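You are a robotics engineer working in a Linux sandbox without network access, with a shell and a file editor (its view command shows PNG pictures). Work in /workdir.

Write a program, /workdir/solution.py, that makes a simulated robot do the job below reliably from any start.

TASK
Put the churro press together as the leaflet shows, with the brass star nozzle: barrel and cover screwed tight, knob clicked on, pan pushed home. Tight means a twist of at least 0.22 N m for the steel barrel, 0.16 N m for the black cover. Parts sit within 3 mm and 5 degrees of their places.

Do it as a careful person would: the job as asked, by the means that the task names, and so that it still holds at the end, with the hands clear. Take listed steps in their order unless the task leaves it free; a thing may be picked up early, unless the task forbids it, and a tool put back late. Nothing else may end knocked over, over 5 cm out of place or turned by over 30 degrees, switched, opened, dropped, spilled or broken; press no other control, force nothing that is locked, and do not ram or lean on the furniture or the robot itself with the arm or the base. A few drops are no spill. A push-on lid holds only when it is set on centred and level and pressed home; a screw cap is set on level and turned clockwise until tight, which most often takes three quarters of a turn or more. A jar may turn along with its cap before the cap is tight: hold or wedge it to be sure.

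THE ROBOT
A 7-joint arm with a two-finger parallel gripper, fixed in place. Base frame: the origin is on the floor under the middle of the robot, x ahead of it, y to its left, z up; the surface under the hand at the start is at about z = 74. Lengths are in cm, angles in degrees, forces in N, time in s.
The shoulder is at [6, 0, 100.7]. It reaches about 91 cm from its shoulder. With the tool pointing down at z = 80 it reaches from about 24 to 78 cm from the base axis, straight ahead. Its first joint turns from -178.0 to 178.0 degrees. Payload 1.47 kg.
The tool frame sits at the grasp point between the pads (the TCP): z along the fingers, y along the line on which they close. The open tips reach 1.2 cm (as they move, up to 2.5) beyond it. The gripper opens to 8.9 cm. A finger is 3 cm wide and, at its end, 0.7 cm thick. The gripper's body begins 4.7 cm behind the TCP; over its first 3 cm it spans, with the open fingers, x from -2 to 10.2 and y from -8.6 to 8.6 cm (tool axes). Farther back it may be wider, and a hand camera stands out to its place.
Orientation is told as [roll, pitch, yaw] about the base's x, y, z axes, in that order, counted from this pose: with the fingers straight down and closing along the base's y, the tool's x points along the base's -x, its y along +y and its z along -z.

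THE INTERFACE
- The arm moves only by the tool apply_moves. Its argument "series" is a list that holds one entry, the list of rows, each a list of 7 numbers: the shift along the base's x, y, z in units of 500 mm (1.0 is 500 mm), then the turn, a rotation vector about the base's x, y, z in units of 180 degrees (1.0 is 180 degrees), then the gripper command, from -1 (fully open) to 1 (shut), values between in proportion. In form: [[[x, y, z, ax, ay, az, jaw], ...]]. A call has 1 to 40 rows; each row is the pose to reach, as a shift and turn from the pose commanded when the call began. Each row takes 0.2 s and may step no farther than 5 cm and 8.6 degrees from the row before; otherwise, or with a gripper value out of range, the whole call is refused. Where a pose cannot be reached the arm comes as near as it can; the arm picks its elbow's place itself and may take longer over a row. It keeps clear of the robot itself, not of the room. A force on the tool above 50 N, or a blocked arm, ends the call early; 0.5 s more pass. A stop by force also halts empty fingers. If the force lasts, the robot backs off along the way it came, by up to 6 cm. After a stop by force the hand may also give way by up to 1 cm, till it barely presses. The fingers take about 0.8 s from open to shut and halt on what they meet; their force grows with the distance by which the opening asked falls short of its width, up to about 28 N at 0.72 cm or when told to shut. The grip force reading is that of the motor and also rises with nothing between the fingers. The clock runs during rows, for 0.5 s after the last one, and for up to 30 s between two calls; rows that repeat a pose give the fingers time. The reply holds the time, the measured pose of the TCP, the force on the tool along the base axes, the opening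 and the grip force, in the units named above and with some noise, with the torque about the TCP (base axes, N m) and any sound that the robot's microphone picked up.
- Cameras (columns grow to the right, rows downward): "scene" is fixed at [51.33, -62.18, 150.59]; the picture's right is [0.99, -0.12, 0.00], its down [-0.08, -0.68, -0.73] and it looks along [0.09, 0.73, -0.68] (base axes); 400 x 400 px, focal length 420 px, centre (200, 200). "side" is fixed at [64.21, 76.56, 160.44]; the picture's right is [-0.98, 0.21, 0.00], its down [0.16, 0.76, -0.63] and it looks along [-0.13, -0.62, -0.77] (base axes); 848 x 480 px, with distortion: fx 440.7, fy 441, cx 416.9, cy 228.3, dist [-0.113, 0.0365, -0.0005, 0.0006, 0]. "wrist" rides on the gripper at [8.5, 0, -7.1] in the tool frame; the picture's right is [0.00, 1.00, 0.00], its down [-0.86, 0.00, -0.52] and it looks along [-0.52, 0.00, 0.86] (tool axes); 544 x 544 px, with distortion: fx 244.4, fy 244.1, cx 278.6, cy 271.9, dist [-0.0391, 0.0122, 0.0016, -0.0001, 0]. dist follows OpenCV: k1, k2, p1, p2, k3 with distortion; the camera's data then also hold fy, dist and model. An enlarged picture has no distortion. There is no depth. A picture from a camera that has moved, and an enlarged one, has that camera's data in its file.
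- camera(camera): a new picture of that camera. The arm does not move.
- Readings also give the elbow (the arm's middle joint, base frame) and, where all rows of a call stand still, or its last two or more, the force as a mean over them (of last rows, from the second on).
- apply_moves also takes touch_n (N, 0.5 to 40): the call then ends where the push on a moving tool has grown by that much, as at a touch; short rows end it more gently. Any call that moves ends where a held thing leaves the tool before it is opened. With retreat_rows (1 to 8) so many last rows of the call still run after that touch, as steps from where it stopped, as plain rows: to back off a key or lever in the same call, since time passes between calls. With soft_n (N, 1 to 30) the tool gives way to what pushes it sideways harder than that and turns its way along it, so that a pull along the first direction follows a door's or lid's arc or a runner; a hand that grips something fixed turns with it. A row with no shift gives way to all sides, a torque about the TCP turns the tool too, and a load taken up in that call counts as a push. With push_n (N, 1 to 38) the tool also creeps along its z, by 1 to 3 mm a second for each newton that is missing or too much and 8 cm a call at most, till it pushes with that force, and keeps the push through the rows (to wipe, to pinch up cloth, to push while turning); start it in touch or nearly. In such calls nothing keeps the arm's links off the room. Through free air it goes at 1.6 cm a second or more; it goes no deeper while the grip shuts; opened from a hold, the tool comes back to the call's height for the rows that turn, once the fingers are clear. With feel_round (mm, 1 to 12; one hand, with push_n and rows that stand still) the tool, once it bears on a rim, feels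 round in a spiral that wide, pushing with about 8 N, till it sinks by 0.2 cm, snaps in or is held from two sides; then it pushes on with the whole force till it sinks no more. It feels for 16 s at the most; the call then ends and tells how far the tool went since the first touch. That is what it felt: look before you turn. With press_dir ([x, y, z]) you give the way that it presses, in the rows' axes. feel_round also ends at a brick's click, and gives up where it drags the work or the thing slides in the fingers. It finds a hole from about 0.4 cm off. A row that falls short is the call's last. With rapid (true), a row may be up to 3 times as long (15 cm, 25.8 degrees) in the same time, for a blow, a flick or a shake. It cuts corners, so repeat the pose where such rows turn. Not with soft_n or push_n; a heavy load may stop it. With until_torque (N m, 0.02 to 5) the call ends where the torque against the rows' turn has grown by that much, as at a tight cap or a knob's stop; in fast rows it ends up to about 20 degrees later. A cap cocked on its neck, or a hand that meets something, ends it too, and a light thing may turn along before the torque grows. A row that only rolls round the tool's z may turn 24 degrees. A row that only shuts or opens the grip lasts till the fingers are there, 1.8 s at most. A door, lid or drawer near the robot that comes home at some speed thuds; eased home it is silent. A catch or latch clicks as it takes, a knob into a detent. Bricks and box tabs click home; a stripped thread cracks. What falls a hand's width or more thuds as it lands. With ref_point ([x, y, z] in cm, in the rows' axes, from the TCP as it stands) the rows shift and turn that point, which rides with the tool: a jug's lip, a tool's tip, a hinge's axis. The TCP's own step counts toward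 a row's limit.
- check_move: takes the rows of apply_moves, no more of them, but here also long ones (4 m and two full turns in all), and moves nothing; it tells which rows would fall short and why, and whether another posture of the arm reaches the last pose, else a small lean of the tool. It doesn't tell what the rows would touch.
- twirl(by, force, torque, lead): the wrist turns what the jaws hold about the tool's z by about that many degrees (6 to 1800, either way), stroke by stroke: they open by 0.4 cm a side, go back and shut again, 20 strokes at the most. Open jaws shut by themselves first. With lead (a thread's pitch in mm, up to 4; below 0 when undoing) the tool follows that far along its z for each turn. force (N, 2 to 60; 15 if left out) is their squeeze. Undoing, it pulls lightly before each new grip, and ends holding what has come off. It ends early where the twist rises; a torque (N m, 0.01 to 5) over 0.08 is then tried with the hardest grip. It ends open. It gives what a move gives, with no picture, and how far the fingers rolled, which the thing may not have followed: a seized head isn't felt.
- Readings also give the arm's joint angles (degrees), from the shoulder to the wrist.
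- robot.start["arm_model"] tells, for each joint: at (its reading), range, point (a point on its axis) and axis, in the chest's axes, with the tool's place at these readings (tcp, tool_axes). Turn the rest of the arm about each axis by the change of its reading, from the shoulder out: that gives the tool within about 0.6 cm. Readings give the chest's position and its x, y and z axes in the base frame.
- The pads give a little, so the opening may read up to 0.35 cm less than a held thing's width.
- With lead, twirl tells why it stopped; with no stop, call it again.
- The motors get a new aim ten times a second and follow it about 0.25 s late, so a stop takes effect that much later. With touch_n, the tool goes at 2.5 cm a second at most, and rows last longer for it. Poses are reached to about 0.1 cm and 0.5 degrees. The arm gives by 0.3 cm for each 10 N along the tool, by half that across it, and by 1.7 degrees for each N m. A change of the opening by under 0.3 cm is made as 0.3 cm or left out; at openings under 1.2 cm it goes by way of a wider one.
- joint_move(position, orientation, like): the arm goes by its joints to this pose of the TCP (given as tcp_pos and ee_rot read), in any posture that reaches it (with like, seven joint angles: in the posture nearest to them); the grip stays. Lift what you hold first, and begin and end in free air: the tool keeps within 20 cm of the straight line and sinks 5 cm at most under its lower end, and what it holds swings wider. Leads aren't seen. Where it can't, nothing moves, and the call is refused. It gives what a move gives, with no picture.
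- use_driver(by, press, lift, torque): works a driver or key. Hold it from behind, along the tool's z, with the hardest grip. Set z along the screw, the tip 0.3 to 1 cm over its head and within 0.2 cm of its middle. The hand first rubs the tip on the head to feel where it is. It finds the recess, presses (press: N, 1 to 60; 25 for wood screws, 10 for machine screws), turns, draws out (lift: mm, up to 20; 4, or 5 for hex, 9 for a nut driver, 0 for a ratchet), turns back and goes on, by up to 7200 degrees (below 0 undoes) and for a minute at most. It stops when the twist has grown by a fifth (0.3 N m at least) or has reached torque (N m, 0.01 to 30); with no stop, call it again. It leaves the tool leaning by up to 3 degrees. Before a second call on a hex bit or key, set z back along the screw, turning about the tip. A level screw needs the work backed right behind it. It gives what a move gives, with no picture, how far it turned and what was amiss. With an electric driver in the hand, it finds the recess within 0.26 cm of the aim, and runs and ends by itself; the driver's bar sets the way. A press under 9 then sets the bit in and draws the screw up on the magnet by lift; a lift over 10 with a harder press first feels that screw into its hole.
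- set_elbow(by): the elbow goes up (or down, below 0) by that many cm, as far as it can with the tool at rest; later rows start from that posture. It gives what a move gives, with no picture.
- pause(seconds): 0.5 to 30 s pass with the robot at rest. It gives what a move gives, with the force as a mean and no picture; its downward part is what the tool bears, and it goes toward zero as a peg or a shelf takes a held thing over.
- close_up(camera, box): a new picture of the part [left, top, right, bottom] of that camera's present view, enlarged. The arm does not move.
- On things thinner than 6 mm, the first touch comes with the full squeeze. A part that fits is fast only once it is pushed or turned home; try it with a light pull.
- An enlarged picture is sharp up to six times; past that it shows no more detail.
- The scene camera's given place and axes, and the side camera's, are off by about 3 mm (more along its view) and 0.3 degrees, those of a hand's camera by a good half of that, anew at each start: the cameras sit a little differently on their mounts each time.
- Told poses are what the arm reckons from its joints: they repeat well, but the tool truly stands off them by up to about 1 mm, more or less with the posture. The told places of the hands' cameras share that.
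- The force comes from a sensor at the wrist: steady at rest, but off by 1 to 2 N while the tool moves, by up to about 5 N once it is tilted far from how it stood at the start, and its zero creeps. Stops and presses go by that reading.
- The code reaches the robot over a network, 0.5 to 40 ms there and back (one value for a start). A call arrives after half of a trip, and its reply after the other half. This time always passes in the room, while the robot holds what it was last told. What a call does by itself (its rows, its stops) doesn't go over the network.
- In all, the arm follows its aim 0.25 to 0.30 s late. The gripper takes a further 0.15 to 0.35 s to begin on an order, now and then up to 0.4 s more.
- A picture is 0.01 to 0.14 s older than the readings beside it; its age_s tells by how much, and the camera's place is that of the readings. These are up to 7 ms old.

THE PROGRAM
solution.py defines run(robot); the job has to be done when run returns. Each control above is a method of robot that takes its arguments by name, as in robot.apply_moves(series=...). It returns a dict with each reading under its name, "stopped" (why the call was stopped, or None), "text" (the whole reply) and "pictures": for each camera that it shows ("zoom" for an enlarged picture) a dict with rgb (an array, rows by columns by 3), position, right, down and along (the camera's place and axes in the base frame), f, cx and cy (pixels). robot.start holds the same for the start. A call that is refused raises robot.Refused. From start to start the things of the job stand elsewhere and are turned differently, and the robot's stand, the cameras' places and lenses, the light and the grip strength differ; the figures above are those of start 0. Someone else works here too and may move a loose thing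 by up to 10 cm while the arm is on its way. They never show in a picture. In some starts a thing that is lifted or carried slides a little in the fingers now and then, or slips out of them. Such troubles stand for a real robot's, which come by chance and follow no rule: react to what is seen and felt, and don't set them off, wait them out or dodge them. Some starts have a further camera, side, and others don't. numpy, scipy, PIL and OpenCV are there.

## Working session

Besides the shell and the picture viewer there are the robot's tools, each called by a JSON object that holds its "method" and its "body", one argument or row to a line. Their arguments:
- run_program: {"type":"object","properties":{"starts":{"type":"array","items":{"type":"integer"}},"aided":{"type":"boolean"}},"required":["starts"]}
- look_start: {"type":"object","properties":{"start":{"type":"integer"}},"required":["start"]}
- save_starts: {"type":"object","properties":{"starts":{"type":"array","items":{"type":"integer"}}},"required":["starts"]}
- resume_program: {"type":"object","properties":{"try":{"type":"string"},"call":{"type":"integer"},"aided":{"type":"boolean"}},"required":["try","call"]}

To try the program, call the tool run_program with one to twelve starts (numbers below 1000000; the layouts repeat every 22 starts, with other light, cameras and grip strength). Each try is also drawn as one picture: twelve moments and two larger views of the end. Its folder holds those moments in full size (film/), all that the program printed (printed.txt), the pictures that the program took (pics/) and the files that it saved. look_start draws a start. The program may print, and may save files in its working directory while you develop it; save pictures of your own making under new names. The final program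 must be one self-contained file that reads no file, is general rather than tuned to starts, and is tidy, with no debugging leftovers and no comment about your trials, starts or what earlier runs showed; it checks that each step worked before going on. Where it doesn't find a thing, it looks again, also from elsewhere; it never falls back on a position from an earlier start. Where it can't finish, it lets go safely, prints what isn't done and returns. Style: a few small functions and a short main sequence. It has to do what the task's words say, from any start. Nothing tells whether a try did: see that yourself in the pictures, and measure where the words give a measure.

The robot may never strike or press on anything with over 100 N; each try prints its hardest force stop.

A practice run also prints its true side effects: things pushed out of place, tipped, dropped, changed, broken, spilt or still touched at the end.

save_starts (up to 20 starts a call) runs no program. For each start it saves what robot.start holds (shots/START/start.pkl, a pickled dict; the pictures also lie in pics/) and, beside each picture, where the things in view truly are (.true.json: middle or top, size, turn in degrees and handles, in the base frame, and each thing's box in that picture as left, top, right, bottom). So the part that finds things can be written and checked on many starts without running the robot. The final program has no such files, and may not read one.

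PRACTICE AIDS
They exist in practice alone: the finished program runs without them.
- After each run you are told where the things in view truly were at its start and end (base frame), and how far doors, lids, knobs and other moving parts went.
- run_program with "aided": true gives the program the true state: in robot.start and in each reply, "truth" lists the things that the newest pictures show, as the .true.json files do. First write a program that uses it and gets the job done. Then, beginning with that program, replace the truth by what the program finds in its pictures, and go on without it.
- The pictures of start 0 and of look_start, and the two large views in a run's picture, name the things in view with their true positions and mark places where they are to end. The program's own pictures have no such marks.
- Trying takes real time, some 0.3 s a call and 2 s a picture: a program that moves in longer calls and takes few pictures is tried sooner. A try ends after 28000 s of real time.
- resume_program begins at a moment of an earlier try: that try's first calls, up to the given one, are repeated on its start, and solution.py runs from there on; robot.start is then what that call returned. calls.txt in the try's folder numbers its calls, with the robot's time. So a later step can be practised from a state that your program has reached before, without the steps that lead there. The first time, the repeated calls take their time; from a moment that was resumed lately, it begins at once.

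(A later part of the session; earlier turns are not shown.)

```bash
cd /workdir && cat src/f_plan.py src/g_moves.py
```

```text
# ---------------------------------------------------------------- planning

PAD_POINTS = list(itertools.product((0, -0.5, 0.5, -1, 1), (1.5, 0.95, 0.7, 0.45, 0.25)))
LINK_RADIUS = 4.6
HOVER = 4.0  # over the table, before a part is set down
PUSH = 5.0  # how far a part is pushed that cannot be taken


@dataclass(frozen=True)
class Plan:
    """Take a part from the start pose to the goal pose, with the tool at the hold in the part's own frame."""
    cost: float
    hold: np.ndarray = None
    opening: float = 0.0
    start: np.ndarray = None
    goal: np.ndarray = None
    final: bool = False


@cache
def holds(name):
    """The ways to hold a part, as (cost, grip, hold, opening), the firmest first."""
    part, shape, found = PARTS[name], SHAPES[name], []
    for (rank, grip), lean, (aside, depth) in itertools.product(enumerate(part.grips), part.leans, PAD_POINTS):
        hold = shift(*grip) @ tool_axes(0, lean) @ shift(-aside, 0, depth - tip_reach(part.width))
        if Solids([(hold, PALM + finger_blocks(part.width + 0.3))]).room(shape.surface) > 0.03:
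            cost = 0.1 * rank + 0.6 * abs(aside) + 0.7 / depth
            found += [(cost, grip, hold, part.width + 1.6), (cost + 0.8, grip, hold, part.width + 0.8)]
    return sorted(found, key=lambda way: way[0])


class Site:
    """A pose of a part, and how well the hand can work there."""

    def __init__(self, scene, name, poses, final=False):
        part, self.kinematics, self.shunned = PARTS[name], scene.arm.kinematics, scene.shunned
        self.width, self.poses, self.steepest = part.width, np.array(poses), 55 if final else 85
        self.before = shift(*approach(scene, name)) if final else shift(z=HOVER)
        supports = ["plate"] if scene.level_at(poses[0][:3, 3]) > TABLE else []
        if final or SHAPES[name].lowest(poses[0]) > TABLE + 4:
            supports += ["stand", *scene.fitted]
        self.solids = Solids(FURNITURE + scene.placed((name,)))
        self.neighbours = Solids([(shift(z=-1000), PLATE.blocks)] + scene.placed((name, *supports)))

    def cheapest(self, hold, opening, bound):
        """The cheapest of the poses for a hold, as (cost, pose), if one costs less than the bound."""
        tools, choice = self.poses @ hold, None
        costs = self.rough_costs(tools, opening, bound)
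        for index in np.argsort(costs):
            if costs[index] >= bound:
                break
            if (cost := costs[index] + self.closer_cost(tools[index], opening, bound - costs[index])) < bound:
                bound, choice = cost, self.poses[index]
        return bound, choice

    def rough_costs(self, tools, opening, bound):
        slack = np.minimum(self.kinematics.slack(self.before @ tools), self.kinematics.slack(tools))
        lean = np.degrees(np.arccos(np.clip(-tools[:, 2, 2], -1, 1)))
        outward = (unit(np.cross(tools[:, :3, 1], -UP)) * unit(tools[:, :3, 3] * [1, 1, 0])).sum(1)
        costs = (lean / 35) ** 2 + (tools[:, 2, 1] / 0.2) ** 2 + 0.4 * (1 - outward) + 0.5 / np.maximum(slack, 0.1)
        costs += 5 * np.minimum(unit(CAMERA) @ tools[:, 2, :3].T - 0.3, 0) ** 2
        for tool in self.shunned:
            costs += 1.5 * (np.abs(tools - tool) < [0.4, 0.4, 0.4, 2]).all((1, 2))
        costs[(slack < 0.4) | (lean > self.steepest) | (costs > bound)] = np.inf
        fair = np.flatnonzero(np.isfinite(costs))
        if len(fair):
            tips = [(x, side * (gap / 2 + out), tip_reach(gap), 1) for gap, out in ((self.width, 0), (opening, 0.7))
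                    for side in (-1, 1) for x in (-PAD, 0, PAD)]
            points = (tools[fair] @ np.transpose(tips)).transpose(0, 2, 1)[..., :3].reshape(-1, 3)
            costs[fair[self.solids.distance(points).reshape(len(fair), -1).min(1) < 0.11]] = np.inf
        return costs

    def closer_cost(self, tool, opening, bound):
        fingers, cost = carry(tool, finger_skin(opening)), 0.0
        for solids, points, least, ample in ((self.neighbours, fingers, 0.2, 1.5), (self.solids, fingers, 0.11, 0.11),
                                             (self.solids, carry(tool, HAND_SKIN), 0.4, 2.5)):
            room = min(solids.room(points - back * tool[:3, 2], ample) for back in (0, 3, 6))
            cost += 0.7 / max(room, least) - 0.7 / ample
            if room < least or cost > bound:
                return np.inf
        postures = [self.kinematics.solve(pose) for pose in (tool, self.before @ tool)]
        if any(joints is None for joints in postures) or np.abs(postures[0] - postures[1]).max() > 45:
            return np.inf
        if self.solids.room(self.kinematics.links(postures[0])[1], 10) < LINK_RADIUS + 1:
            return np.inf
        return cost + max(((joints[3:] / [160, 120, 110, 160]) ** [24, 2, 4, 6]).sum() + np.exp(-(joints[5] / 12) ** 2)
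                          for joints in postures)


def approach(scene, name):
    """From a part's place to where it is held just before it goes in."""
    return 0.3 * UP - PAN_RUN * scene.stand[:3, 0] if name == "pan" else (PARTS[name].entry - PARTS[name].seat + 0.3) * UP


def spun(name, pose):
    """The poses in which a part looks the same."""
    return [pose @ turn(UP, yaw) for yaw in range(0, 360, 15 if SHAPES[name].round else 180)]


def free_spot(scene, name, near):
    """A place on the table within easy reach, well away from other things."""
    spots = np.array([(x, y, TABLE + 1) for x in range(38, 64, 2) for y in range(-40, 45, 2)
                      if 42 < np.hypot(x, y) < 64 and scene.inside_table((x, y)) > 5 + SHAPES[name].span])
    if not len(spots):
        raise Setback("no free spot on the table")
    room = np.minimum(Solids(scene.placed((name,))).distance(spots), 8 + SHAPES[name].span)
    way = np.linalg.norm(spots - near[:3, 3], axis=1) + np.linalg.norm(spots - scene.stand[:3, 3], axis=1)
    return spots[np.argmax(room - 0.04 * way - 0.2 * np.abs(np.hypot(*spots.T[:2]) - 54)), :2]


def handy_poses(name, spot, lean):
    """Poses on a spot from which a part is easy to take again: the pan endwise, no part with its top far away."""
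    yaws = (-15, 0, 15, 165, 180, 195) if name == "pan" else range(75, 286, 15) if lean % 180 else range(0, 360, 15)
    level = TABLE + 0.9 * (lean in PARTS[name].tumbles)
    return [SHAPES[name].resting(*spot, level, lean, heading(spot) + yaw) @ turn(UP, roll)
            for yaw in yaws for roll in ((0, 180) if lean % 180 else (0,))]


def on_press(scene, name, height):
    return scene.stand @ shift(PAN_HOME if name == "pan" else 0, 0, height)


def make_plan(scene, name, detour):
    """The best next move of a part: to its place, or at the cost of a detour to where and how it is easier to take.

    With no cost for a detour, the part is only to be moved aside. Where it cannot be taken, the plan has no hold.
    """
    part, shape, lying = PARTS[name], SHAPES[name], scene.loose[name]
    spot, plan = free_spot(scene, name, lying), Plan(detour + 45)
    goals = [(0, spun(name, on_press(scene, name, part.seat)), True)] if detour else []
    goals += [(detour + 12 * np.ceil(lean / 100) + lean / 30, handy_poses(name, spot, lean), False)
              for lean in sorted({*shape.leans, *part.tumbles}) if lean < tilt(lying) + 20]
    for extra, poses, final in goals:
        sources = {grip: Site(scene, name, [pose @ about(grip, turn(X, roll)) for pose in spun(name, lying)
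                                            for roll in ((0,) if final else part.rolls)]) for grip in part.grips}
        target = Site(scene, name, poses, final)
        for cost, grip, hold, opening in holds(name):
            if extra + cost > plan.cost:
                break
            if final and part.twist and np.abs(hold[:2, 2:]).max() > 0.01:
                continue
            left = plan.cost - extra - cost
            if np.isfinite(target.rough_costs(target.poses @ hold, opening, left)).any():
                taking, start = sources[grip].cheapest(hold, opening, left)
                putting, goal = target.cheapest(hold, opening, left - taking) if start is not None else (0, None)
                if goal is not None:
                    plan = Plan(extra + cost + taking + putting, hold, opening, start, goal, final)
    return plan


def finger_behind(surface, point, way, axes):
    """The pose in which the shut fingers reach down to a point's level, just short of a surface that lies ahead."""
    fingers = carry(axes, finger_skin(0.0))
    tool = shift(*point - fingers[fingers[:, 2] < fingers[:, 2].min() + 0.05].mean(0)) @ axes
    solids = Solids([(tool, finger_blocks(0.0))])
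    for back in np.arange(0, 15, 0.3):
        if solids.room(surface + back * way) > 0.5:
            return shift(*-back * way) @ tool if back else None
    return None


def make_push(scene, name):
    """Poses of the tool between which its shut fingers push a part, or draw a hollow one, to an easier place."""
    shape, lying, choices = SHAPES[name], scene.loose[name], []
    site, surface = Site(scene, name, [lying]), carry(lying, shape.surface)
    site.width, foot = 0.0, np.r_[carry(lying, shape.middle)[:2], shape.lowest(lying)]
    for yaw in range(0, 360, 30):
        way, aside = turn(UP, yaw)[:3, :2].T
        rooms = [site.neighbours.room(surface + step * way) for step in np.linspace(0, PUSH, 5)]
        if min(rooms) > min(rooms[0] - 0.4, 0.3):
            gain = rooms[-1] + np.subtract(*((np.hypot(*(foot + step * way)[:2]) - 55) ** 2 / 40 for step in (0, PUSH)))
            front = foot + 0.7 * ((surface - foot) @ way).max() * way
            choices += [(abs(off) + height - 2 * gain + (lean / 35) ** 2, front + off * shape.span * aside + height * UP,
                         way, tool_axes(turned, lean))
                        for off in (0, -0.2, 0.2, -0.6, 0.6) for height in (0.3, 0.9)
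                        for turned in range(0, 360, 45) for lean in (0, 30, 55)]
    bound, push = np.inf, None
    for cost, point, way, axes in sorted(choices, key=lambda choice: choice[0]):
        if cost < bound and (start := finger_behind(surface, point, way, axes)) is not None:
            tools = np.array([shift(*step * way) @ start for step in (0, PUSH / 2, PUSH)])
            cost += site.rough_costs(tools, 0.0, 20).max()
            if cost < bound and (cost := cost + max(site.closer_cost(tool, 0.0, 20) for tool in tools)) < bound:
                bound, push = cost, tools[::2]
    return push


def hemmed_in(scene, name):
    """Whether the press, as it will stand when a part's turn comes, leaves no good way to take that part."""
    earlier, later = list(itertools.takewhile(lambda other: other != name, PARTS)), copy.copy(scene)
    if name not in scene.loose or distance(scene.loose[name], scene.stand) > 18:
        return False
    later.fitted = {other: on_press(scene, other, PARTS[other].home) for other in earlier}
    later.loose = {other: pose for other, pose in scene.loose.items() if other not in earlier}
    return make_plan(later, name, 0).cost > make_plan(scene, name, 0).cost + 3
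# ---------------------------------------------------------------- moving about

STRAY = 10  # how far a loose thing may have been moved unseen
# Views of a thing: degrees round it, counted from the far side, and the slant.
SIDES = [(0, 22), (0, -22), (60, 22), (-60, 22), (60, -22), (-60, -22), (0, -40), (140, 50), (-140, 50),
         (90, 45), (-90, 45), (40, 45), (-40, 45)]


def drawn_in(kinematics, tool):
    """The tool's pose, as much nearer to the robot as the reach demands."""
    nearer = (shift(*-by * unit(tool[:3, 3] * [1, 1, 0])) @ tool for by in np.arange(0, 50, 0.5))
    return next((pose for pose in nearer if kinematics.slack(pose) > 0.7), tool)


def raised(kinematics, tool, height):
    return drawn_in(kinematics, shift(z=height - tool[2, 3]) @ tool) if height > tool[2, 3] else tool


def straightened(kinematics, start, end, splits):
    """Postures from one to another, with more in between that keep the tool on an even course."""
    if not splits:
        return [start, end]
    poses = np.array([kinematics.forward(joints)[0] for joints in (start, end, (start + end) / 2)])
    first, last, middle = Rotation.from_matrix(poses[:, :3, :3]).as_quat()
    wanted = (poses[0] + poses[1]) / 2
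    wanted[:2, 3] = unit(unit(poses[:2, :2, 3]).sum(0)) * np.hypot(*poses[:2, :2, 3].T).mean()
    wanted[:3, :3] = Rotation.from_quat(first * np.sign(first @ middle) + last * np.sign(last @ middle)).as_matrix()
    if (half := kinematics.solve(wanted, (start + end) / 2)) is None:
        return [start, end]
    return straightened(kinematics, start, half, splits - 1) + straightened(kinematics, half, end, splits - 1)[1:]


def way_is_clear(scene, postures, solids, least, ample):
    """Whether hand, load and arm keep their distance along some postures; near the ends less will do."""
    arm, rooms, places = scene.arm, [], []
    points = np.vstack([HAND_SKIN, finger_skin(round(arm.gap, 1))] +
                       ([carry(scene.in_hand, SHAPES[scene.held].skin)] if scene.held else []))
    for start, end in zip(postures, postures[1:]):
        for joints in np.linspace(start, end, 3 + int(np.abs(end - start).max() / 3)):
            tool, balls = arm.kinematics.links(joints)
            rooms.append(min(solids.room(carry(tool, points)), solids.room(balls, 10) - LINK_RADIUS))
            places.append(tool[:3, 3])
            if rooms[-1] < least:
                return False
    needs = [0.7 * rooms[i] - 0.1 + 0.15 * np.linalg.norm(np.array(places) - places[i], axis=1) for i in (0, -1)]
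    return (rooms >= np.minimum(np.minimum(*needs), ample)).all()


def clear_leg(scene, start, end, *room):
    ways = (straightened(scene.arm.kinematics, start, end, splits) for splits in range(3))
    return next((way[1:] for way in ways if way_is_clear(scene, way, *room)), None)


def maybe_taken(scene):
    """The room that loose parts may take up by now: anywhere near where they were seen, or anywhere at all."""
    unseen = max([3] + [SHAPES[name].height for name in PARTS if name not in (*scene.loose, *scene.fitted, scene.held)])
    placed = [(shift(z=unseen) @ pose, blocks) for pose, blocks in FURNITURE]
    for name in PARTS.keys() & scene.loose.keys():
        x, y, z = carry(scene.loose[name], SHAPES[name].skin).T
        placed.append((shift(x.mean(), y.mean()), [drum(STRAY + np.hypot(np.ptp(x), np.ptp(y)) / 2, TABLE, z.max())]))
    return placed


def route(scene, tool, ample=3.5):
    """Postures that lead to a pose, no higher than it takes to clear what is in between."""
    arm, kinematics = scene.arm, scene.arm.kinematics
    near = Solids(FURNITURE + scene.placed()), -2, 0.6 * ample
    far = Solids(maybe_taken(scene) + scene.placed()), 0.5, ample
    if (goal := kinematics.solve(tool)) is None:
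        return None
    for height in (TABLE, *range(82, 125, 3)):
        up, over = raised(kinematics, arm.pose, height), raised(kinematics, tool, height)
        way = [arm.joints, arm.joints if distance(up, arm.pose) < 0.01 else kinematics.solve(up, arm.joints),
               kinematics.solve(over, goal), goal]
        if any(joints is None for joints in way):
            continue
        legs = zip(way, way[1:], (near, far if distance(up, over) > 10 else near, near))
        legs = [clear_leg(scene, start, end, *room) for start, end, room in legs if np.abs(end - start).max() > 0.1]
        if all(legs):
            return sum(legs, []) or [goal]
    return route(scene, tool, ample - 1.2) if ample > 2 else None


def travel(scene, tool):
    """Go to a pose in free air, or as near to it as the arm reaches."""
    if (postures := route(scene, drawn_in(scene.arm.kinematics, tool))) is None:
        raise Setback("no clear way for the arm")
    scene.arm.follow(postures)


def viewpoint(point, far, yaw, slant=0.0):
    """The tool's pose with the camera that far from a point, looking down at it and back by the slant."""
    axes = tool_axes(yaw, CAMERA_LEAN - slant)
    return shift(*point + far * carry(axes @ turn(Y, -CAMERA_LEAN), -UP)) @ axes @ shift(*-CAMERA)


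def each_view(scene, tools):
    """Go to each of some poses of the tool in turn, leaving out those that the arm has no room for or no way to."""
    for tool in tools:
        postures = route(scene, tool) if np.hypot(*tool[:2, 3]) > 30 else None
        if postures is not None and way_is_clear(scene, postures[-1:] * 2, Solids(FURNITURE + scene.placed()), 2, 0):
            try:
                scene.arm.follow(postures)
            except Setback as trouble:
                print(f"Setback: {trouble}.")
            else:
                yield tool


def overviews(scene, places):
    tools = [viewpoint(np.array([x, y, TABLE]), 42, heading([x - 6, y])) for x, y in places]
    return (scene.overview() for _ in each_view(scene, tools))


def sides(scene, name, point, far):
    """Go to poses from which the camera sees a thing from different sides, the least hidden first."""
    tools = [viewpoint(point, far, heading(point) + aside, slant) for aside, slant in SIDES]
    others, around = Solids(scene.placed((name,))), point + 0.6 * SHAPES[name].radius * np.array([X, -X, Y, -Y, UP])
    return each_view(scene, sorted(tools, key=lambda tool: others.hide(around, carry(tool, CAMERA)).sum()))


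def survey(scene):
    """Find the stand, the leaflet and the loose things, looking from more places while one is missing."""
    views, names = [], [name for name in SHAPES if name not in scene.fitted]
    for places in (OVERVIEWS, MORE_OVERVIEWS[:3], MORE_OVERVIEWS[3:]):
        views += overviews(scene, places)
        if scene.stand is not None or scene.find_fixtures(views):
            scene.loose = {}
            scene.take_stock(views, names)
            if len(scene.loose) == len(names):
                return
    if scene.stand is None:
        raise Setback("the stand is nowhere to be seen")


def confirm(scene, name):
    """Look at a part and its neighbours from close by; tells whether it lies flat about where it is thought to."""
    known = scene.loose[name]
    for _ in itertools.islice(sides(scene, name, carry(known, SHAPES[name].middle), 30), 2):
        scene.refresh(scene.overview())
        score, pose = scene.inspect(name, scene.loose.get(name, known))
        if score > FAIR:
            scene.loose[name] = pose
            return True
    return False


def study(scene, name, spot):
    """Tell how a part lies near a spot, from close-ups from three sides; gives (score, pose)."""
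    views = []
    for _ in itertools.islice(sides(scene, name, spot, 30), 3):
        if not views:
            scene.arm.grip(FULL_GAP)
            scene.refresh(scene.overview())
        views.append(scene.close_up(name, spot[None], SHAPES[name].span + 3))
    return recognise(views, SHAPES[name], spot) if len(views) > 1 else (0.0, None)


def clues(scene, name):
    """Spots where a part may lie, the likelier first."""
    shape, faint = SHAPES[name], []
    press = carry(scene.stand, [(0, 0, PARTS[name].seat + shape.height / 2), (0, 0, 2), (0, -3.5, 7.5), (0, 3.5, 7.5)])
    last = scene.arm.pose[:3, 3]
    if name in scene.loose:
        yield (last := carry(scene.loose[name], shape.middle))
    if np.hypot(*(last - press[0])[:2]) < 3:
        yield press[0]
    for view in overviews(scene, sorted(OVERVIEWS + MORE_OVERVIEWS, key=lambda place: np.hypot(*(place - last[:2])))):
        for anywhere in (False, True):
            guesses = [(score, carry(pose, shape.middle)) for score, pose in scene.search(view, name, anywhere)]
            yield from (spot for score, spot in guesses if score > FAIR)
            faint += guesses
    yield from press
    yield from foremost(faint, 12)


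def locate(scene, name):
    """Make sure where and how a part lies; search the table and the press for it if need be."""
    if name in scene.loose and name not in scene.handled and confirm(scene, name):
        return
    tried, found = [], []
    for spot in clues(scene, name):
        if all(np.linalg.norm(spot - other) > 1.5 for other in tried):
            tried.append(spot)
            found.append(study(scene, name, spot))
            if best(found)[0] > FAIR:
                break
    score, pose = best(found)
    if score < 0.75 * FAIR:
        scene.loose = {}
        raise Setback(f"the {name} is nowhere to be seen")
    if scene.laid_flat(name, pose)[1] > 0.3:
        for _ in itertools.islice(sides(scene, name, carry(pose, SHAPES[name].middle), 17), 1):
            pose = best([(SURE, pose), scene.measure(name, SHAPES[name], pose, ASKEW, 0.5)])[1]
    flat, off = scene.laid_flat(name, pose)
    scene.loose[name] = flat if off < 0.3 else shift(z=max(0, TABLE - SHAPES[name].lowest(pose))) @ pose


def calibrate(scene):
    """Find how the camera sits on its mount, and where the boss is, from views of the boss from near and far."""
    boss, rows, sights = scene.stand @ shift(z=BOSS_TOP), [0.25 * np.eye(8)[2:]], [np.zeros(6)]
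    point, bearing = boss[:3, 3], heading(boss[:, 3])
    near = [shift(*point) @ tool_axes(bearing + yaw) @ shift(x, y, -5) for yaw, x, y in ((-80, -5, 2), (0, 0, 0), (80, -5, -2))]
    for _ in each_view(scene, near + [viewpoint(point, 30, bearing + 50, 22), viewpoint(point, 30, bearing, -22)]):
        agreement, seen = scene.measure("stand", BORE, boss, FREE)
        if agreement > EXACT:
            axes, ray = scene.view.camera[:3, :3], seen[:3, 3] - scene.view.eye
            weights = np.eye(3) - (1 - 4 / np.linalg.norm(ray)) * np.outer(unit(ray), unit(ray))
            rows.append(weights @ np.c_[np.eye(3)[:, :2], -axes, -np.radians(np.cross(axes.T, ray).T)])
            sights.append(weights @ (seen[:3, 3] - point[2] * UP))
    if len(sights) < 5:
        scene.stand = None
        raise Setback("the boss is not clear to see")
    fit = np.linalg.lstsq(np.vstack(rows), np.hstack(sights), rcond=None)[0]
    scene.stand[:2, 3] = fit[:2]
    scene.mount_error = scene.mount_error @ shift(*fit[2:5]) @ turn(fit[5:])
```

```bash
cd /workdir && cat src/h_hands.py src/i_steps.py
```

```text
# ---------------------------------------------------------------- taking and putting

def back_off(arm, by=4.0):
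    goal = arm.pose @ shift(z=-by)
    if not arm.slide(goal):
        arm.slide(goal)


def held_pose(scene):
    return scene.arm.pose @ scene.in_hand


def bring(scene, pose, **options):
    """Take the held part straight to a pose; tells whether nothing stopped it."""
    gap = scene.arm.gap
    free = scene.arm.slide(pose @ inverse(scene.in_hand), **options)
    if "left the tool" in scene.arm.reading["text"] or scene.arm.gap < gap - 0.5:
        raise Setback(f"the {scene.held} has slipped")
    return free


def unscrew(arm):
    """Undo the held part until it is off its thread."""
    for _ in range(3):
        if "come off" in arm.call("twirl", by=-1440, lead=-10 * THREAD_PITCH)["text"]:
            return
    arm.grip(0)


def lift(scene):
    """Draw the held part off the table, off the press or from under it."""
    part, pose = PARTS[scene.held], inverse(scene.stand) @ held_pose(scene)
    (x, y, z), points = pose[:3, 3], carry(pose, SHAPES[scene.held].skin)
    under = points[(np.abs(points) < [3.8, 4.0, 5.0]).all(1)]
    ways = [0.2 * UP - (under[:, 0].max() + 5) * scene.stand[:3, 0], 3 * UP] if len(under) else [3 * UP]
    if np.hypot(x, y) < 2 and z > 4.5:
        if part.twist and z < part.seat + 0.25:
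            unscrew(scene.arm)
        ways = [max(part.entry + 1 - z, 1) * UP]
    if not all(bring(scene, shift(*way) @ held_pose(scene), pace=0.5, touch_n=15) for way in ways):
        raise Setback(f"the {scene.held} is caught")


def pinpoint(scene, name):
    """Measure a loose part from close by, until two looks agree; the gasket is so low that its very height counts."""
    flat = name != "gasket" and scene.laid_flat(name, scene.loose[name])[1] < 0.03
    for _ in range(3):
        before = scene.loose[name]
        agreement, pose = scene.measure(name, SHAPES[name], before, LEVEL if flat else ASKEW)
        if agreement < ROUGH:
            break
        scene.loose[name] = pose
        if distance(before, pose) < 0.4:
            return
    raise Setback(f"the {name} is not where it was")


def take(scene, name, plan):
    """Look once more from close by, grip the part and lift it."""
    arm, part = scene.arm, PARTS[name]
    scene.plan, grasp = plan, inverse(scene.loose[name]) @ plan.start @ plan.hold
    scene.handled.add(name)
    arm.grip(plan.opening)
    depth = min(tip_reach(part.width) - carry(inverse(plan.hold), SHAPES[name].skin)[:, 2].min(), 5)
    travel(scene, plan.start @ plan.hold @ shift(z=-depth - 2.5))
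    pinpoint(scene, name)
    tool = scene.loose[name] @ grasp
    if not all(arm.slide(tool @ shift(z=-back), touch_n=5) for back in (depth + 0.7, 0.5, 0)) and distance(arm.pose, tool) > 0.3:
        back_off(arm)
        raise Setback(f"the fingers met something at the {name}")
    arm.grip(0)
    if abs(arm.gap - part.width) > 0.5:
        arm.grip(plan.opening)
        back_off(arm)
        raise Setback(f"the fingers missed the {name}")
    del scene.loose[name]
    scene.held, scene.in_hand = name, shift(*carry(inverse(arm.pose), tool[:3, 3]) * [1, 0, 1]) @ inverse(plan.hold)
    lift(scene)


def nudge(scene, name):
    """Push a part that cannot be taken where it lies."""
    arm, push = scene.arm, make_push(scene, name)
    if push is None:
        scene.loose = {}
        raise Setback(f"no way to get at the {name}")
    start, end = push
    scene.handled.add(name)
    scene.shunned.append(start)
    arm.grip(0)
    travel(scene, start @ shift(z=-5))
    if arm.slide(start, pace=0.5, touch_n=4):
        arm.slide(end, pace=0.3, touch_n=8)
        scene.loose[name] = shift(*0.8 * (arm.pose - start)[:3, 3]) @ scene.loose[name]
    back_off(arm, 5)


def see_hold(scene):
    """See how the held part sits in the fingers; tells whether that is plain."""
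    name, tool = scene.held, scene.arm.pose
    agreement, pose = scene.measure(name, SHAPES[name], held_pose(scene), IN_HAND, 0.5, tool[:3, :3])
    if agreement * SHAPES[name].clarity < 0.85 and (slid := scene.measure_slid())[0] > agreement + 0.05:
        agreement, pose = slid
    if agreement > SURE:
        scene.in_hand = inverse(tool) @ pose
    return agreement > SURE


def check_hold(scene):
    """Make sure of the held part, and make up for it if it has slid."""
    meant = held_pose(scene)
    if abs(scene.arm.gap - PARTS[scene.held].width) > 0.5 or not see_hold(scene):
        raise Setback(f"the {scene.held} has slipped")
    if distance(meant, held_pose(scene)) > 0.5:
        bring(scene, meant, touch_n=6)


def let_go(scene):
    opening = max(scene.plan.opening, min(scene.arm.gap + 0.8, FULL_GAP))
    depth = tip_reach(opening) - carry(scene.in_hand, SHAPES[scene.held].skin)[:, 2].min()
    scene.arm.grip(opening)
    scene.held = None
    back_off(scene.arm, min(depth, 5) + 2)


def lower(scene, goal):
    """Lower the held part until it bears on the table, and leave it there."""
    name = scene.held
    if bring(scene, shift(z=0.8) @ goal, pace=0.5, touch_n=4):
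        bring(scene, shift(z=-1.5) @ goal, pace=0.15, touch_n=3)
    let_go(scene)
    scene.loose[name] = goal


def set_down(scene, goal):
    travel(scene, shift(z=HOVER) @ goal @ inverse(scene.in_hand))
    check_hold(scene)
    lower(scene, goal)


def put_back(scene):
    """Put the held part down the way up that it lay before, however it may have slid in the fingers."""
    see_hold(scene)
    lift(scene)
    spot, before = free_spot(scene, scene.held, scene.arm.pose), scene.plan.start
    way_up = turn(UP, heading(spot) - heading(before[:, 3])) @ before
    way_up = shift(*-carry(way_up, SHAPES[scene.held].middle)) @ way_up
    goal = shift(*spot, TABLE - SHAPES[scene.held].lowest(way_up)) @ way_up
    travel(scene, shift(z=6) @ goal @ inverse(scene.in_hand))
    lower(scene, goal)


def free_hand(scene):
    """After a setback: get rid of what is still held, and keep in mind which grasp it was."""
    if scene.plan:
        scene.shunned += [scene.plan.start @ scene.plan.hold, scene.plan.goal @ scene.plan.hold]
    for way in (put_back, put_back, let_go):
        if scene.arm.call("pause", seconds=1.5)["finger_gap"] < 0.3 or not scene.held:
            break
        try:
            way(scene)
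        except Setback as trouble:
            print(f"Setback: {trouble}.")
    if scene.held:
        scene.arm.grip(scene.plan.opening)
    scene.held = scene.plan = None
# ---------------------------------------------------------------- fitting

def line_up(scene, goal):
    """Hold the part just over its place, going by pictures of both from the same posture; gives the place."""
    part, (mate, shape, height) = PARTS[scene.held], PARTS[scene.held].mate
    over = shift(z=part.entry - part.seat + 2) @ goal @ inverse(scene.in_hand)
    back = SHAPES[scene.held].radius + 3.3 if SHAPES[scene.held].height > SLIDE else 4
    travel(scene, shift(*-back * unit(np.cross(over[:3, 1], -UP))) @ over)
    check_hold(scene)
    known = {"stand": scene.stand, **scene.fitted}[mate] @ shift(z=height)
    agreement, seen = scene.measure(mate, shape, known, FREE, 0.5)
    if agreement < EXACT or abs(seen - known)[2, 3] > 0.25:
        if mate in ("nozzle", "gasket"):
            scene.loose[mate] = scene.fitted.pop(mate)
        raise Setback(f"the {mate} is not clear to see")
    goal = shift(*(seen - known)[:3, 3]) @ goal
    for above in (1.0, 0.4, 0.3):
        bring(scene, shift(z=part.entry - part.seat + above) @ goal, pace=1.5, touch_n=6)
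    return goal


def is_on(pose, place):
    """Whether a part has come down on its place, centred and level."""
    x, y, z = (pose - place)[:3, 3]
    return np.hypot(x, y) < 0.35 and -1 < z < 0.25 and tilt(pose) < 3.5


def set_on(scene, goal):
    """Lower the held part onto the press, feeling round where it is caught; the gasket may tip in the fingers."""
    name = scene.held
    for _ in range(4):
        place = line_up(scene, goal)
        bring(scene, shift(z=-0.6) @ place, pace=0.2, touch_n=4)
        for allowed in (-1 if PARTS[name].twist else 0.15, 0.25):
            if held_pose(scene)[2, 3] > place[2, 3] + allowed:
                scene.arm.push_down(6, 3, feel_round=3)
        plain = name != "gasket" and is_on(held_pose(scene), place) or see_hold(scene)
        if plain and is_on(held_pose(scene), place) and scene.arm.gap > 0.3:
            return
        lift(scene)
    raise Setback(f"the {name} does not go on")


def grip_anew(scene):
    """Let the held part stand on the press, and take it as planned if it has slid."""
    arm, plan = scene.arm, scene.plan
    tool = shift(*held_pose(scene)[:2, 3] - plan.goal[:2, 3]) @ plan.goal @ plan.hold
    if distance(tool, arm.pose) > 0.45 or np.linalg.norm(turn_between(tool, arm.pose)) > 3:
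        arm.grip(plan.opening)
        arm.slide(tool, pace=0.5, touch_n=5)
        arm.grip(0)
        scene.in_hand = inverse(arm.pose) @ tool @ inverse(plan.hold)


def screw_down(scene):
    """Turn the held part until it is tight; one that is tight too soon sits cocked."""
    rolled = 0
    for _ in range(3):
        reply = scene.arm.call("twirl", by=720, torque=PARTS[scene.held].twist, lead=10 * THREAD_PITCH)
        rolled += reply["fingers rolled"]
        if "rose to the torque" in reply["text"]:
            if rolled > 540:
                return
            break
    scene.arm.grip(0)
    raise Setback(f"the {scene.held} does not take the thread")


def press(scene, name, gap, axes, is_home):
    """Push a part down with the finger tips, harder and harder until it is home; one that stands too high is left."""
    arm, home = scene.arm, False
    tool = shift(*on_press(scene, name, PARTS[name].home + SHAPES[name].height)[:3, 3]) @ axes @ shift(z=-tip_reach(gap))
    arm.slide(shift(z=2.5) @ tool)
    arm.grip(gap)
    arm.slide(tool, pace=0.15, touch_n=3)
    for force in (10, 20, 30, 38):
        if not home and arm.pose[2, 3] < tool[2, 3] + 0.95:
            arm.push_down(force, 10)
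            home = is_home(arm.pose[2, 3] - tool[2, 3])
    back_off(arm, 3)
    arm.grip(6)
    if not home:
        raise Setback(f"the {name} does not go home")


def slide_in(scene, goal):
    """Run the held pan between the rails, trying to either side if it meets them, and push it up to the stop."""
    ahead, aside = scene.stand[:3, :2].T
    before = shift(*approach(scene, "pan")) @ goal
    travel(scene, shift(*3 * UP - 2 * ahead) @ before @ inverse(scene.in_hand))
    check_hold(scene)
    bring(scene, shift(z=0.3) @ before, touch_n=5)
    bring(scene, shift(z=-1) @ before, pace=0.1, touch_n=2)
    before[2, 3] = held_pose(scene)[2, 3] + 0.2
    for offset in sorted(np.linspace(-0.44, 0.44, 9), key=abs):
        for run, pace, force in ((0.3, 0.3, 8), (0.5, 0.3, 8), (1.6, 0.06, 3)):
            free = bring(scene, shift(*offset * aside + run * ahead) @ before, pace=pace, touch_n=force)
        if free and bring(scene, shift(*(PAN_RUN - 2.2) * ahead) @ held_pose(scene), pace=0.2, touch_n=8):
            break
    else:
        raise Setback("the pan does not go between the rails")
    bring(scene, shift(z=-0.8) @ held_pose(scene), pace=0.1, touch_n=2)
    for force, short in ((5, 0.35), (12, 0.6)):
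        stopped = not bring(scene, shift(*1.5 * ahead) @ held_pose(scene), pace=0.1, touch_n=force)
        if stopped and (goal - held_pose(scene))[:3, 3] @ ahead < short and held_pose(scene)[2, 3] < before[2, 3] + 0.05:
            return
    raise Setback("the pan does not go home")


def check_place(scene, name):
    """See that a part sits in its place, from other sides too if it is not plain, and count it as fitted."""
    home = scene.loose[name] = on_press(scene, name, PARTS[name].home)
    for _ in itertools.chain([None], itertools.islice(sides(scene, name, carry(home, SHAPES[name].middle), 25), 4)):
        agreement, seen = scene.measure(name, SHAPES[name], home, ASKEW, 0.5)
        if agreement > EXACT and distance(seen, home) < 0.27 and tilt(seen) < 3.5:
            scene.fitted[name] = scene.loose.pop(name)
            return
    raise Setback(f"the {name} is not in its place")


def centre_gasket(scene):
    """Close the fingers lightly round a gasket that lies askew on the nozzle, from two sides, so that it drops on."""
    arm, gap = scene.arm, 2 * SHAPES["gasket"].radius
    point = on_press(scene, "gasket", BOSS_TOP + 0.25 + tip_reach(gap))[:3, 3]
    arm.grip(FULL_GAP)
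    for yaw in (-45, 45):
        tool = shift(*point) @ tool_axes(heading(point) + yaw)
        travel(scene, shift(z=4) @ tool)
        if arm.slide(tool, pace=0.5, touch_n=4):
            arm.grip(gap)
            arm.grip(FULL_GAP)
        back_off(arm)


def finish(scene, name):
    """Press home a part that has been set on, if it is a push fit, and check it."""
    arm = scene.arm
    if name == "gasket":
        press(scene, name, 3.8, tool_axes(heading(np.cross(arm.pose[:3, 1], -UP))), lambda left: left < 0.15)
    if name == "knob":
        press(scene, name, 0.0, shift(*-arm.pose[:3, 3]) @ arm.pose, lambda left: arm.clicked)
    check_place(scene, name)


def fit(scene, plan):
    """Put the held part in its place and make it fast."""
    name, scene.arm.clicked = scene.held, False
    (slide_in if name == "pan" else set_on)(scene, plan.goal)
    if PARTS[name].twist:
        grip_anew(scene)
        screw_down(scene)
    scene.loose[name] = held_pose(scene)
    let_go(scene)
    finish(scene, name)


# ---------------------------------------------------------------- the job

TRIES = 15  # moves for one part; a search in vain uses up a third of them


def move(scene, name, detour):
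    """Take a part once: to its place if that can be done, else to a better spot on the table."""
    if not scene.loose:
        survey(scene)
    locate(scene, name)
    lying, place = scene.loose[name], on_press(scene, name, PARTS[name].seat)
    if name == "gasket" and distance(lying, place) < 1.5 and abs(lying[2, 2]) > 0.9:
        centre_gasket(scene)
        finish(scene, name)
    elif name == "nozzle" and is_on(lying, place):
        finish(scene, name)
    elif (plan := make_plan(scene, name, detour)).hold is None:
        nudge(scene, name)
    else:
        take(scene, name, plan)
        if plan.final:
            fit(scene, plan)
        else:
            set_down(scene, plan.goal)


def attempt(scene, step, *arguments):
    """Run a step; tells whether it worked, and leaves the hand free if not."""
    try:
        step(scene, *arguments)
        return True
    except Setback as trouble:
        print(f"Setback: {trouble}.")
        free_hand(scene)
        return False


def assemble(scene):
    """Fit the parts in their order, first moving aside any that the growing press would hem in."""
    if not any(attempt(scene, survey) and attempt(scene, calibrate) for _ in range(3)):
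        return
    tries = dict.fromkeys(PARTS, 0)
    while (name := next((name for name in PARTS if name not in scene.fitted), None)) and tries[name] < TRIES:
        for other in PARTS:
            if not tries[name] and other != name and hemmed_in(scene, other):
                attempt(scene, move, other, 0)
        attempt(scene, move, name, 6 + 2 * tries[name])
        tries[name] += 1 if scene.loose else TRIES / 3


def run(robot):
    scene = Scene(Arm(robot))
    try:
        assemble(scene)
        next(overviews(scene, OVERVIEWS), None)
    except Setback as trouble:
        print(f"Stopped: {trouble}.")
    left = [name for name in PARTS if name not in scene.fitted]
    print(f"Not done: {', '.join(left)}." if left else "The churro press is put together.")
```

```bash
cd /workdir && cat dev.py | head -60; cat x_log.py; cat x_res.py; cat lg.sh; cat mont.py; ls runs/060_start108 runs/060_start108/pics | head -70; ls shots | tr '\n' ' '
```

```text
from core import *
import pickle,json,time,glob,re
np.set_printoptions(suppress=True,precision=3,linewidth=160)
NAMES={'brass star nozzle':'nozzle','orange gasket':'gasket','white plunger':'plunger','wooden palm disc':'disc','steel drip pan':'pan','steel barrel':'barrel','black cover':'cover','red knob':'knob','nozzle block':'nozzle block'}
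def truth(i):
    T={}
    for c in ['scene','wrist','side']:
        for t in json.load(open(f'shots/{i%22}/pics/000_{c}.true.json'))['things']:
            if t['name'] in NAMES: T[NAMES[t['name']]]=t
    return T
def pose_of(r):
    pose = shift(*r["tcp_pos"]); pose[:3, :3] = Rotation.from_euler("xyz", r["ee_rot"], degrees=True).as_matrix(); return pose @ FINGERS_DOWN
def draw(im,view,shape,pose,col=(0,255,0),k=1):
    for u in view.outline(shape,pose)[1]: cv2.circle(im,tuple(np.int32(((u+.5)*k-.5)*16)),10,col,-1,cv2.LINE_AA,4)
def bgr(view,k=1): return cv2.resize(np.uint8(np.clip(view.image[:,:,::-1],0,255)),None,fx=k,fy=k)
def grid(ims,cols,out,size=None):
    if size: ims=[cv2.resize(i,(size,size),interpolation=cv2.INTER_AREA) for i in ims]
    ims=list(ims)
    while len(ims)%cols: ims.append(np.zeros_like(ims[0]))
    cv2.imwrite(out,np.vstack([np.hstack(ims[i:i+cols]) for i in range(0,len(ims),cols)]))
class FakeArm:
    gap=8.88
    def show(s,r):
        s.r=r; v=View.of(r['pictures']['wrist'],np.zeros(3)); s.pose=v.camera@turn(UP,-90)@turn(Y,CAMERA_LEAN)@shift(*-CAMERA)
    def ask(s,*a,**k): return s.r
import pickle, time, os
np.set_printoptions(suppress=True,precision=2,linewidth=200)
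_call=Arm.call; _N=[0]
def _log(*a): print(f"[{_N[0]}]",*a,flush=True)
_ask=Arm.ask
def ask(self,control,**k):
    _N[0]+=1
    try: return _ask(self,control,**k)
    except Setback as e:
        _log('REFUSED',control,k,self.joints,e); raise
Arm.ask=ask
def call(self,control,**k):
    r=_call(self,control,**k)
    if control=='joint_move' and np.abs(np.array(k['like'])-r['joint angles']).max()>8: _log('POSTURE',np.array(k['like']),np.array(r['joint angles']))
    opts={a:b for a,b in k.items() if a not in('series','position','orientation','like')}
    if opts=={'seconds':1.0}: return r
    if opts or r['stopped'] or (control=='apply_moves' and not np.any(np.array(k['series'][0])[:,:6])):
        extra=[l for l in r['text'].split('\n') if not l.startswith(('time','tcp_pos','ee_rot','ft_','mean force','finger_gap','gripper_force','joint','elbow','chest'))]
        _log(control[:5],opts,np.array(r['tcp_pos']),'F',np.array(r['ft_force']),'T',np.array(r['ft_torque']),'gap',r['finger_gap'],r['gripper_force'],' | '.join(e[:170].replace('the force on the tool changed by as much as was asked; the commanded pose now lies on the row\'s line, as far along as the tool got','TOUCH') for e in extra))
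    return r
Arm.call=call
def _bgr(view): return np.ascontiguousarray(np.uint8(np.clip(view.image[:,:,::-1],0,255)))
def _draw(im,view,shape,pose,solids,col):
    for u in view.outline(shape,pose)[1]: cv2.circle(im,tuple(np.int32(u*16)),20,col,-1,cv2.LINE_AA,4)
_measure=Scene.measure
def measure(self,name,shape,pose,doubt,reach=1.0,axes=np.eye(3)):
    a,p=_measure(self,name,shape,pose,doubt,reach,axes)
    m=shape.middle; d=axes.T@(carry(p,m)-carry(pose,m))
    _log('  measure',name,'held' if name==self.held else '',f"{a:.2f}",'at',p[:3,3],'d',d,'turn',axes.T@turn_between(pose,p))
    im=_bgr(self.view); _draw(im,self.view,shape,p,None,(0,255,0))
    cv2.imwrite(f"m{_N[0]:03d}_{name.replace(' ','_')}.jpg",im)
    v=self.view
    pickle.dump(dict(image=np.uint8(v.image),camera=v.camera,focal=v.focal,centre=v.centre,white=v.white,name=name,guess=pose,fit=p,doubt=doubt,reach=reach,axes=axes,state=_state(self)),open(f"m{_N[0]:03d}.pkl",'wb'))
    return a,p
Scene.measure=measure
_slid=Scene.measure_slid
def measure_slid(self):
    a,p=_slid(self); shape=SHAPES[self.held]; tool=self.arm.pose; was=tool@self.in_hand; m=shape.middle
    _log('  SLID?',self.held,f"{a:.2f}",'d',tool[:3,:3].T@(carry(p,m)-carry(was,m)),'turn',tool[:3,:3].T@turn_between(was,p))
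    im=_bgr(self.view); _draw(im,self.view,shape,p,None,(0,255,0)); cv2.imwrite(f"m{_N[0]:03d}_slid.jpg",im)
    return a,p
Scene.measure_slid=measure_slid
def _state(s): return dict({k:getattr(s,k) for k in('mount_error','white','stand','leaflet','table','loose','fitted','held','in_hand','shunned','handled')},pose=s.arm.pose,gap=s.arm.gap,jaw=s.arm.jaw,joints=s.arm.joints)
def mark(s,label):
    _log('==',label,'t',s.arm.reading['time']); pickle.dump(_state(s),open(f"s{_N[0]:03d}.pkl",'wb'))
def restore(robot,path,first):
    st=pickle.load(open(path,'rb')); now=robot.start
    class R: start=pickle.load(open(f'/workdir/shots/{first}/start.pkl','rb'))
    arm=Arm(R); arm.robot=robot; arm.jaw=st.pop('jaw'); st.pop("pose"); st.pop("gap"); st.pop("joints",0)
    arm.call('pause',seconds=0.5)
    s=Scene(arm); s.__dict__.update(st); return s
def describe(p):
    a,b=p.start@p.hold,p.goal@p.hold
    f=lambda t:f"lean {tilt(t@FINGERS_DOWN):.0f} cam {heading(np.cross(t[:3,1],-UP)):.0f}"
    return f"cost {p.cost:.1f} final {p.final} from {p.start[:3,3]} tilt {tilt(p.start):.0f} pick[{f(a)}] put[{f(b)}] goal {p.goal[:3,3]} tcp {p.hold[:3,3]} open {p.opening:.1f}"
_plan=make_plan
def make_plan(scene,name,*a,**k):
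    p=_plan(scene,name,*a,**k)
    if a[0]: _log('PLAN',name,describe(p) if p.hold is not None else 'NONE')
    return p

_inspect=Scene.inspect
def inspect(self,name,pose):
    a,p=_inspect(self,name,pose); shape=SHAPES[name]
    _log('  inspect',name,f"{a:.2f}",'mid',carry(p,shape.middle),f"tilt {tilt(p):.0f}",'moved',carry(p,shape.middle)-carry(pose,shape.middle),f"was {tilt(pose):.0f}")
    im=_bgr(self.view); _draw(im,self.view,shape,p,None,(0,255,0)); cv2.imwrite(f"i{_N[0]:03d}_{name}.jpg",im); v=self.view
    pickle.dump(dict(image=np.uint8(v.image),camera=v.camera,focal=v.focal,centre=v.centre,white=v.white,name=name,guess=pose,fit=p,state=_state(self)),open(f"i{_N[0]:03d}.pkl",'wb'))
    return a,p
Scene.inspect=inspect
_recognise=recognise; _S=[None]
def recognise(views,shape,spot):
    a,p=_recognise(views,shape,spot); name=[n for n in SHAPES if SHAPES[n] is shape][0]; s=_S[0]
    _log('  STUDY',name,f"{a:.2f}",'spot',spot,'mid',carry(p,shape.middle),f"tilt {tilt(p):.0f} low {shape.lowest(p)-TABLE:.2f} off {s.laid_flat(name,p)[1]:.2f} views {len(views)}")
    ims=[]
    for v in views:
        im=_bgr(v); _draw(im,v,shape,p,None,(0,255,0)); ims.append(cv2.resize(im,(500,500)))
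    cv2.imwrite(f"r{_N[0]:03d}_{name}.jpg",np.hstack(ims))
    pickle.dump(dict(name=name,spot=spot,fit=p,state=_state(s),views=[dict(image=np.uint8(v.image),camera=v.camera,focal=v.focal,centre=v.centre,white=v.white,screens=v.screens and v.screens.__dict__) for v in views]),open(f"r{_N[0]:03d}.pkl",'wb'))
    return a,p
_search=Scene.search
def search(self,view,name,anywhere=False):
    g=_search(self,view,name,anywhere)
    if name in self.handled: _log('  search',name,anywhere,[(round(float(a),2),*map(float,carry(p,SHAPES[name].middle)[:2].round(0))) for a,p in g])
    return g
Scene.search=search
_stock=Scene.take_stock
def take_stock(self,views,names):
    _stock(self,views,names)
    if names: _log('STOCK',{n:(*map(float,carry(self.loose[n],SHAPES[n].middle)[:2].round(1)),round(tilt(self.loose[n])),round(float(self.support(views,n,self.loose[n]) or 0),2)) if n in self.loose else None for n in names})
Scene.take_stock=take_stock
_over=Scene.overview
def overview(self):
    v=_over(self)
    pickle.dump(dict(image=np.uint8(v.image),camera=v.camera,focal=v.focal,centre=v.centre,white=v.white,name='',state=_state(self)),open(f"o{_N[0]:03d}.pkl",'wb'))
    return v
Scene.overview=overview
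_push=make_push
def make_push(scene,name):
    p=_push(scene,name); _log('PUSH',name,None if p is None else (p[0][:3,3],p[1][:3,3],round(tilt(p[0]@FINGERS_DOWN)),round(heading(np.cross(p[0][:3,1],-UP))))); return p
def _wrap(fn):
    f=globals()[fn]
    def g(scene,*a,**k):
        _S[0]=scene
        if fn in('move','fit'): mark(scene,f"{fn} {a[0] if fn=='move' else scene.held} cpu {time.process_time():.0f}")
        r=f(scene,*a,**k)
        if fn=='calibrate': _log('CAL',scene.mount_error[:3,3],turn_between(np.eye(4),scene.mount_error),scene.stand[:3,3],round(heading(scene.stand[:,0]),2),'leaflet',None if scene.leaflet is None else scene.leaflet[:2,3])
        if fn in('set_on','screw_down','slide_in'): _log(' ',fn,'foot',carry(inverse(scene.stand),held_pose(scene)[:3,3]))
        return r
    globals()[fn]=g
for _f in('move','fit','calibrate','set_on','screw_down','slide_in'): _wrap(_f)
_lines=[]
import builtins
def print(*a,**k):
    s=' '.join(map(str,a))
    with open('log.txt','a') as f: f.write((s if s.startswith('[') else f'[{_N[0]}] !! {s}')+'\n')
    if not s.startswith('['): builtins.print(f'[{_N[0]}]',s,flush=True)
def run(robot):
    import glob
    cfg=open('/workdir/res.txt').read().split()
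    scene=restore(robot,f'/workdir/runs/{cfg[0]}/s{int(cfg[1]):03d}.pkl',int(cfg[0].split('start')[1]))
    _N[0]=int(cfg[1])+1; stop=cfg[2] if len(cfg)>2 else None
    tries = dict.fromkeys(PARTS, 0)
    while (name := next((name for name in PARTS if name not in scene.fitted), None)) and tries[name] < TRIES and name!=stop:
        attempt(scene, move, name, 6 + 2 * tries[name])
        tries[name] += 1 if scene.loose else TRIES / 3
    print('END',list(scene.fitted))
#!/bin/bash
# lg.sh run [from to]: compact log
awk -v a=${2:-0} -v b=${3:-99999} '{n=substr($1,2)+0} n>=a&&n<=b' runs/$1/log.txt | grep -v "  search \|POSTURE\|apply {} .*[0-9] $\|apply {'touch_n': [56]}.*[0-9] $" | sed -e "s/ T \[[^]]*\]//; s/'press_dir': \[0, 0, -1\]//; s/; the commanded pose.*//; s/it sank and bears again, or is held from two sides/SANK/; s/the tool went since the first touch/went/; s/stopped in row [0-9]*: //; s/  */ /g; s/stopped: the twist at the wrist rose to the torque asked for/TIGHT/; s/turn \[-\?0\. -\?0\. *[-0-9.]* *\]//" | cut -c1-175
import sys, cv2, numpy as np
# usage: mont.py out cols size [rot] files...
out,cols,size=sys.argv[1],int(sys.argv[2]),int(sys.argv[3]); fs=sys.argv[4:]
rot=fs[0]=='rot'
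if rot: fs=fs[1:]
ims=[]
for f in fs:
    im=cv2.imread(f)
    if im is None: continue
    if rot: im=im[::-1,::-1]
    s=size/max(im.shape[:2]); im=cv2.resize(im,None,fx=s,fy=s,interpolation=cv2.INTER_AREA if s<1 else cv2.INTER_CUBIC)
    c=np.zeros((size,size,3),np.uint8); c[:im.shape[0],:im.shape[1]]=im[:size,:size]
    cv2.putText(c,f.split('/')[-1][:-4],(3,12),0,0.42,(0,255,255),1); ims.append(c)
while len(ims)%cols: ims.append(np.zeros_like(ims[0]))
cv2.imwrite(out,np.vstack([np.hstack(ims[i:i+cols]) for i in range(0,len(ims),cols)]))
runs/060_start108:
calls.txt
film
film.png
pics
printed.txt
solution.py

runs/060_start108/pics:
000_scene.json
000_scene.png
000_side.json
000_side.png
000_wrist.json
000_wrist.png
005_wrist.json
005_wrist.png
008_wrist.json
008_wrist.png
013_wrist.json
013_wrist.png
018_wrist.json
018_wrist.png
022_wrist.json
022_wrist.png
028_wrist.json
028_wrist.png
033_wrist.json
033_wrist.png
037_wrist.json
037_wrist.png
042_wrist.json
042_wrist.png
047_zoom.json
047_zoom.png
051_zoom.json
051_zoom.png
054_zoom.json
054_zoom.png
059_zoom.json
059_zoom.png
065_zoom.json
065_zoom.png
070_wrist.json
070_wrist.png
076_wrist.json
076_wrist.png
077_zoom.json
077_zoom.png
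084_zoom.json
084_zoom.png
089_zoom.json
089_zoom.png
095_zoom.json
095_zoom.png
102_wrist.json
102_wrist.png
103_zoom.json
103_zoom.png
109_zoom.json
109_zoom.png
117_zoom.json
117_zoom.png
122_wrist.json
122_wrist.png
125_wrist.json
125_wrist.png
131_wrist.json
131_wrist.png
135_wrist.json
0 1 10 11 12 13 14 15 16 17 18 19 2 20 21 22 23 24 25 26 27 28 29 3 30 31 32 33 34 35 36 37 38 39 4 40 41 42 43 44 45 46 47 48 49 5 6 62 7 72 8 9 
```

```bash
cd /workdir && cat x_stress.py; ls -t t*.py | head -5; cat $(ls -t t*.py | head -1)
```

```text
_rng=[None]; _done=set()
_follow=Arm.follow
def follow(self,postures):
    s=_S[0]
    if _rng[0] is None: _rng[0]=np.random.default_rng(int(abs(self.robot.start['pictures']['wrist']['rgb'].astype(np.int64).sum())))
    g=_rng[0]
    if s is not None and s.held and s.held not in _done and s.plan is not None:
        _done.add(s.held)
        if g.random()<0.55:
            way=[self.joints]+list(postures); u=g.random()*(len(way)-1); k=int(u)
            for j in way[1:k+1]: self.swing(j)
            self.swing(way[k]+(u-k)*(way[k+1]-way[k]))
            _log('FORCED DROP',s.held,carry(held_pose(s),SHAPES[s.held].middle))
            self.grip(min(self.gap+1.5,FULL_GAP)); self.call('pause',seconds=0.5)
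            self.grip(0)
            raise Setback(f"test drop of the {s.held}")
    _follow(self,postures)
Arm.follow=follow
t21.py
t20.py
t19.py
t18.py
t17.py
from t17 import *
d=pickle.load(open('runs/057_start86/m463.pkl','rb')); st=d['state']; print('stand',st['stand'][:2,3],'tool',st['pose'][:3,3],'guess',d['guess'][:3,3],'fit',d['fit'][:3,3])
for n in (510,511,569,570):
    pic=json.load(open(f'runs/056_start86/pics/{n}_zoom.json')); pic['rgb']=cv2.imread(f'runs/056_start86/pics/{n}_zoom.png')[:,:,::-1]
    if n==510: print({k:v for k,v in pic.items() if k!='rgb'})
    pic.setdefault('f',pic.get('fx'))
    v=View.of(pic,st['mount_error'],st['white'])
    off=v.eye-d['camera'][:3,3]; s=scene_of(dict(st,pose=shift(*off)@st['pose'])); v=v.behind(s.screens('pan')); s.close_up=lambda *a:v
    g=shift(*off)@d['guess']; s.in_hand=inverse(s.arm.pose)@g
    a,p=s.measure('pan',SHAPES['pan'],g,IN_HAND,0.5,d['axes']) if n in (510,569) else s.measure_slid()
    print(n,off,round(a,2),(p-g)[:3,3],turn_between(g,p))
```

```bash
cd /workdir && P=runs/060_start108/pics; python3 mont.py v/a.png 5 300 $P/042_wrist.png $P/047_zoom.png $P/051_zoom.png $P/054_zoom.png $P/059_zoom.png $P/065_zoom.png $P/077_zoom.png $P/084_zoom.png $P/089_zoom.png $P/095_zoom.png $P/103_zoom.png $P/109_zoom.png $P/117_zoom.png $P/122_wrist.png $P/000_side.png; cat t17.py | head -30
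```

```text
from tk import *
import core
def items(name,held):
    out=[]
    for lg in sorted(glob.glob('runs/04[18]_*/log.txt')+glob.glob('runs/05[125]_*/log.txt')):
        for l in open(lg):
            m=re.match(r'\[(\d+)\]   measure (\w+) (held)? ',l)
            if m and m[2]==name and bool(m[3])==held: out.append(lg.replace('log.txt',f'm{int(m[1]):03d}.pkl'))
    return out
def remeasure(f,shape=None):
    d=pickle.load(open(f,'rb')); s=scene_of(d['state']); name=d['name']; shape=shape or SHAPES[name]
    v=view_of(d).behind(s.screens(name)); s.close_up=lambda *a:v
    a,p=s.measure(name,shape,d['guess'],d['doubt'],d['reach'],d['axes'])
    ax=d['axes']
    return a,ax.T@(carry(p,shape.middle)-carry(d['guess'],shape.middle)),ax.T@turn_between(d['guess'],p),v,p
def one(f):
    a,dd,t,v,p=remeasure(f); return np.r_[a,dd,t]
if __name__=='__main__':
    F=items('pan',True)
    with Pool(2) as P: R=np.array(P.map(one,F))
    print(len(F),'mean',R.mean(0),'\nstd',R.std(0))
    for f,r in zip(F,R):
        if r[0]<0.88 or abs(r[1])>0.25: print(f,r.round(2))
```

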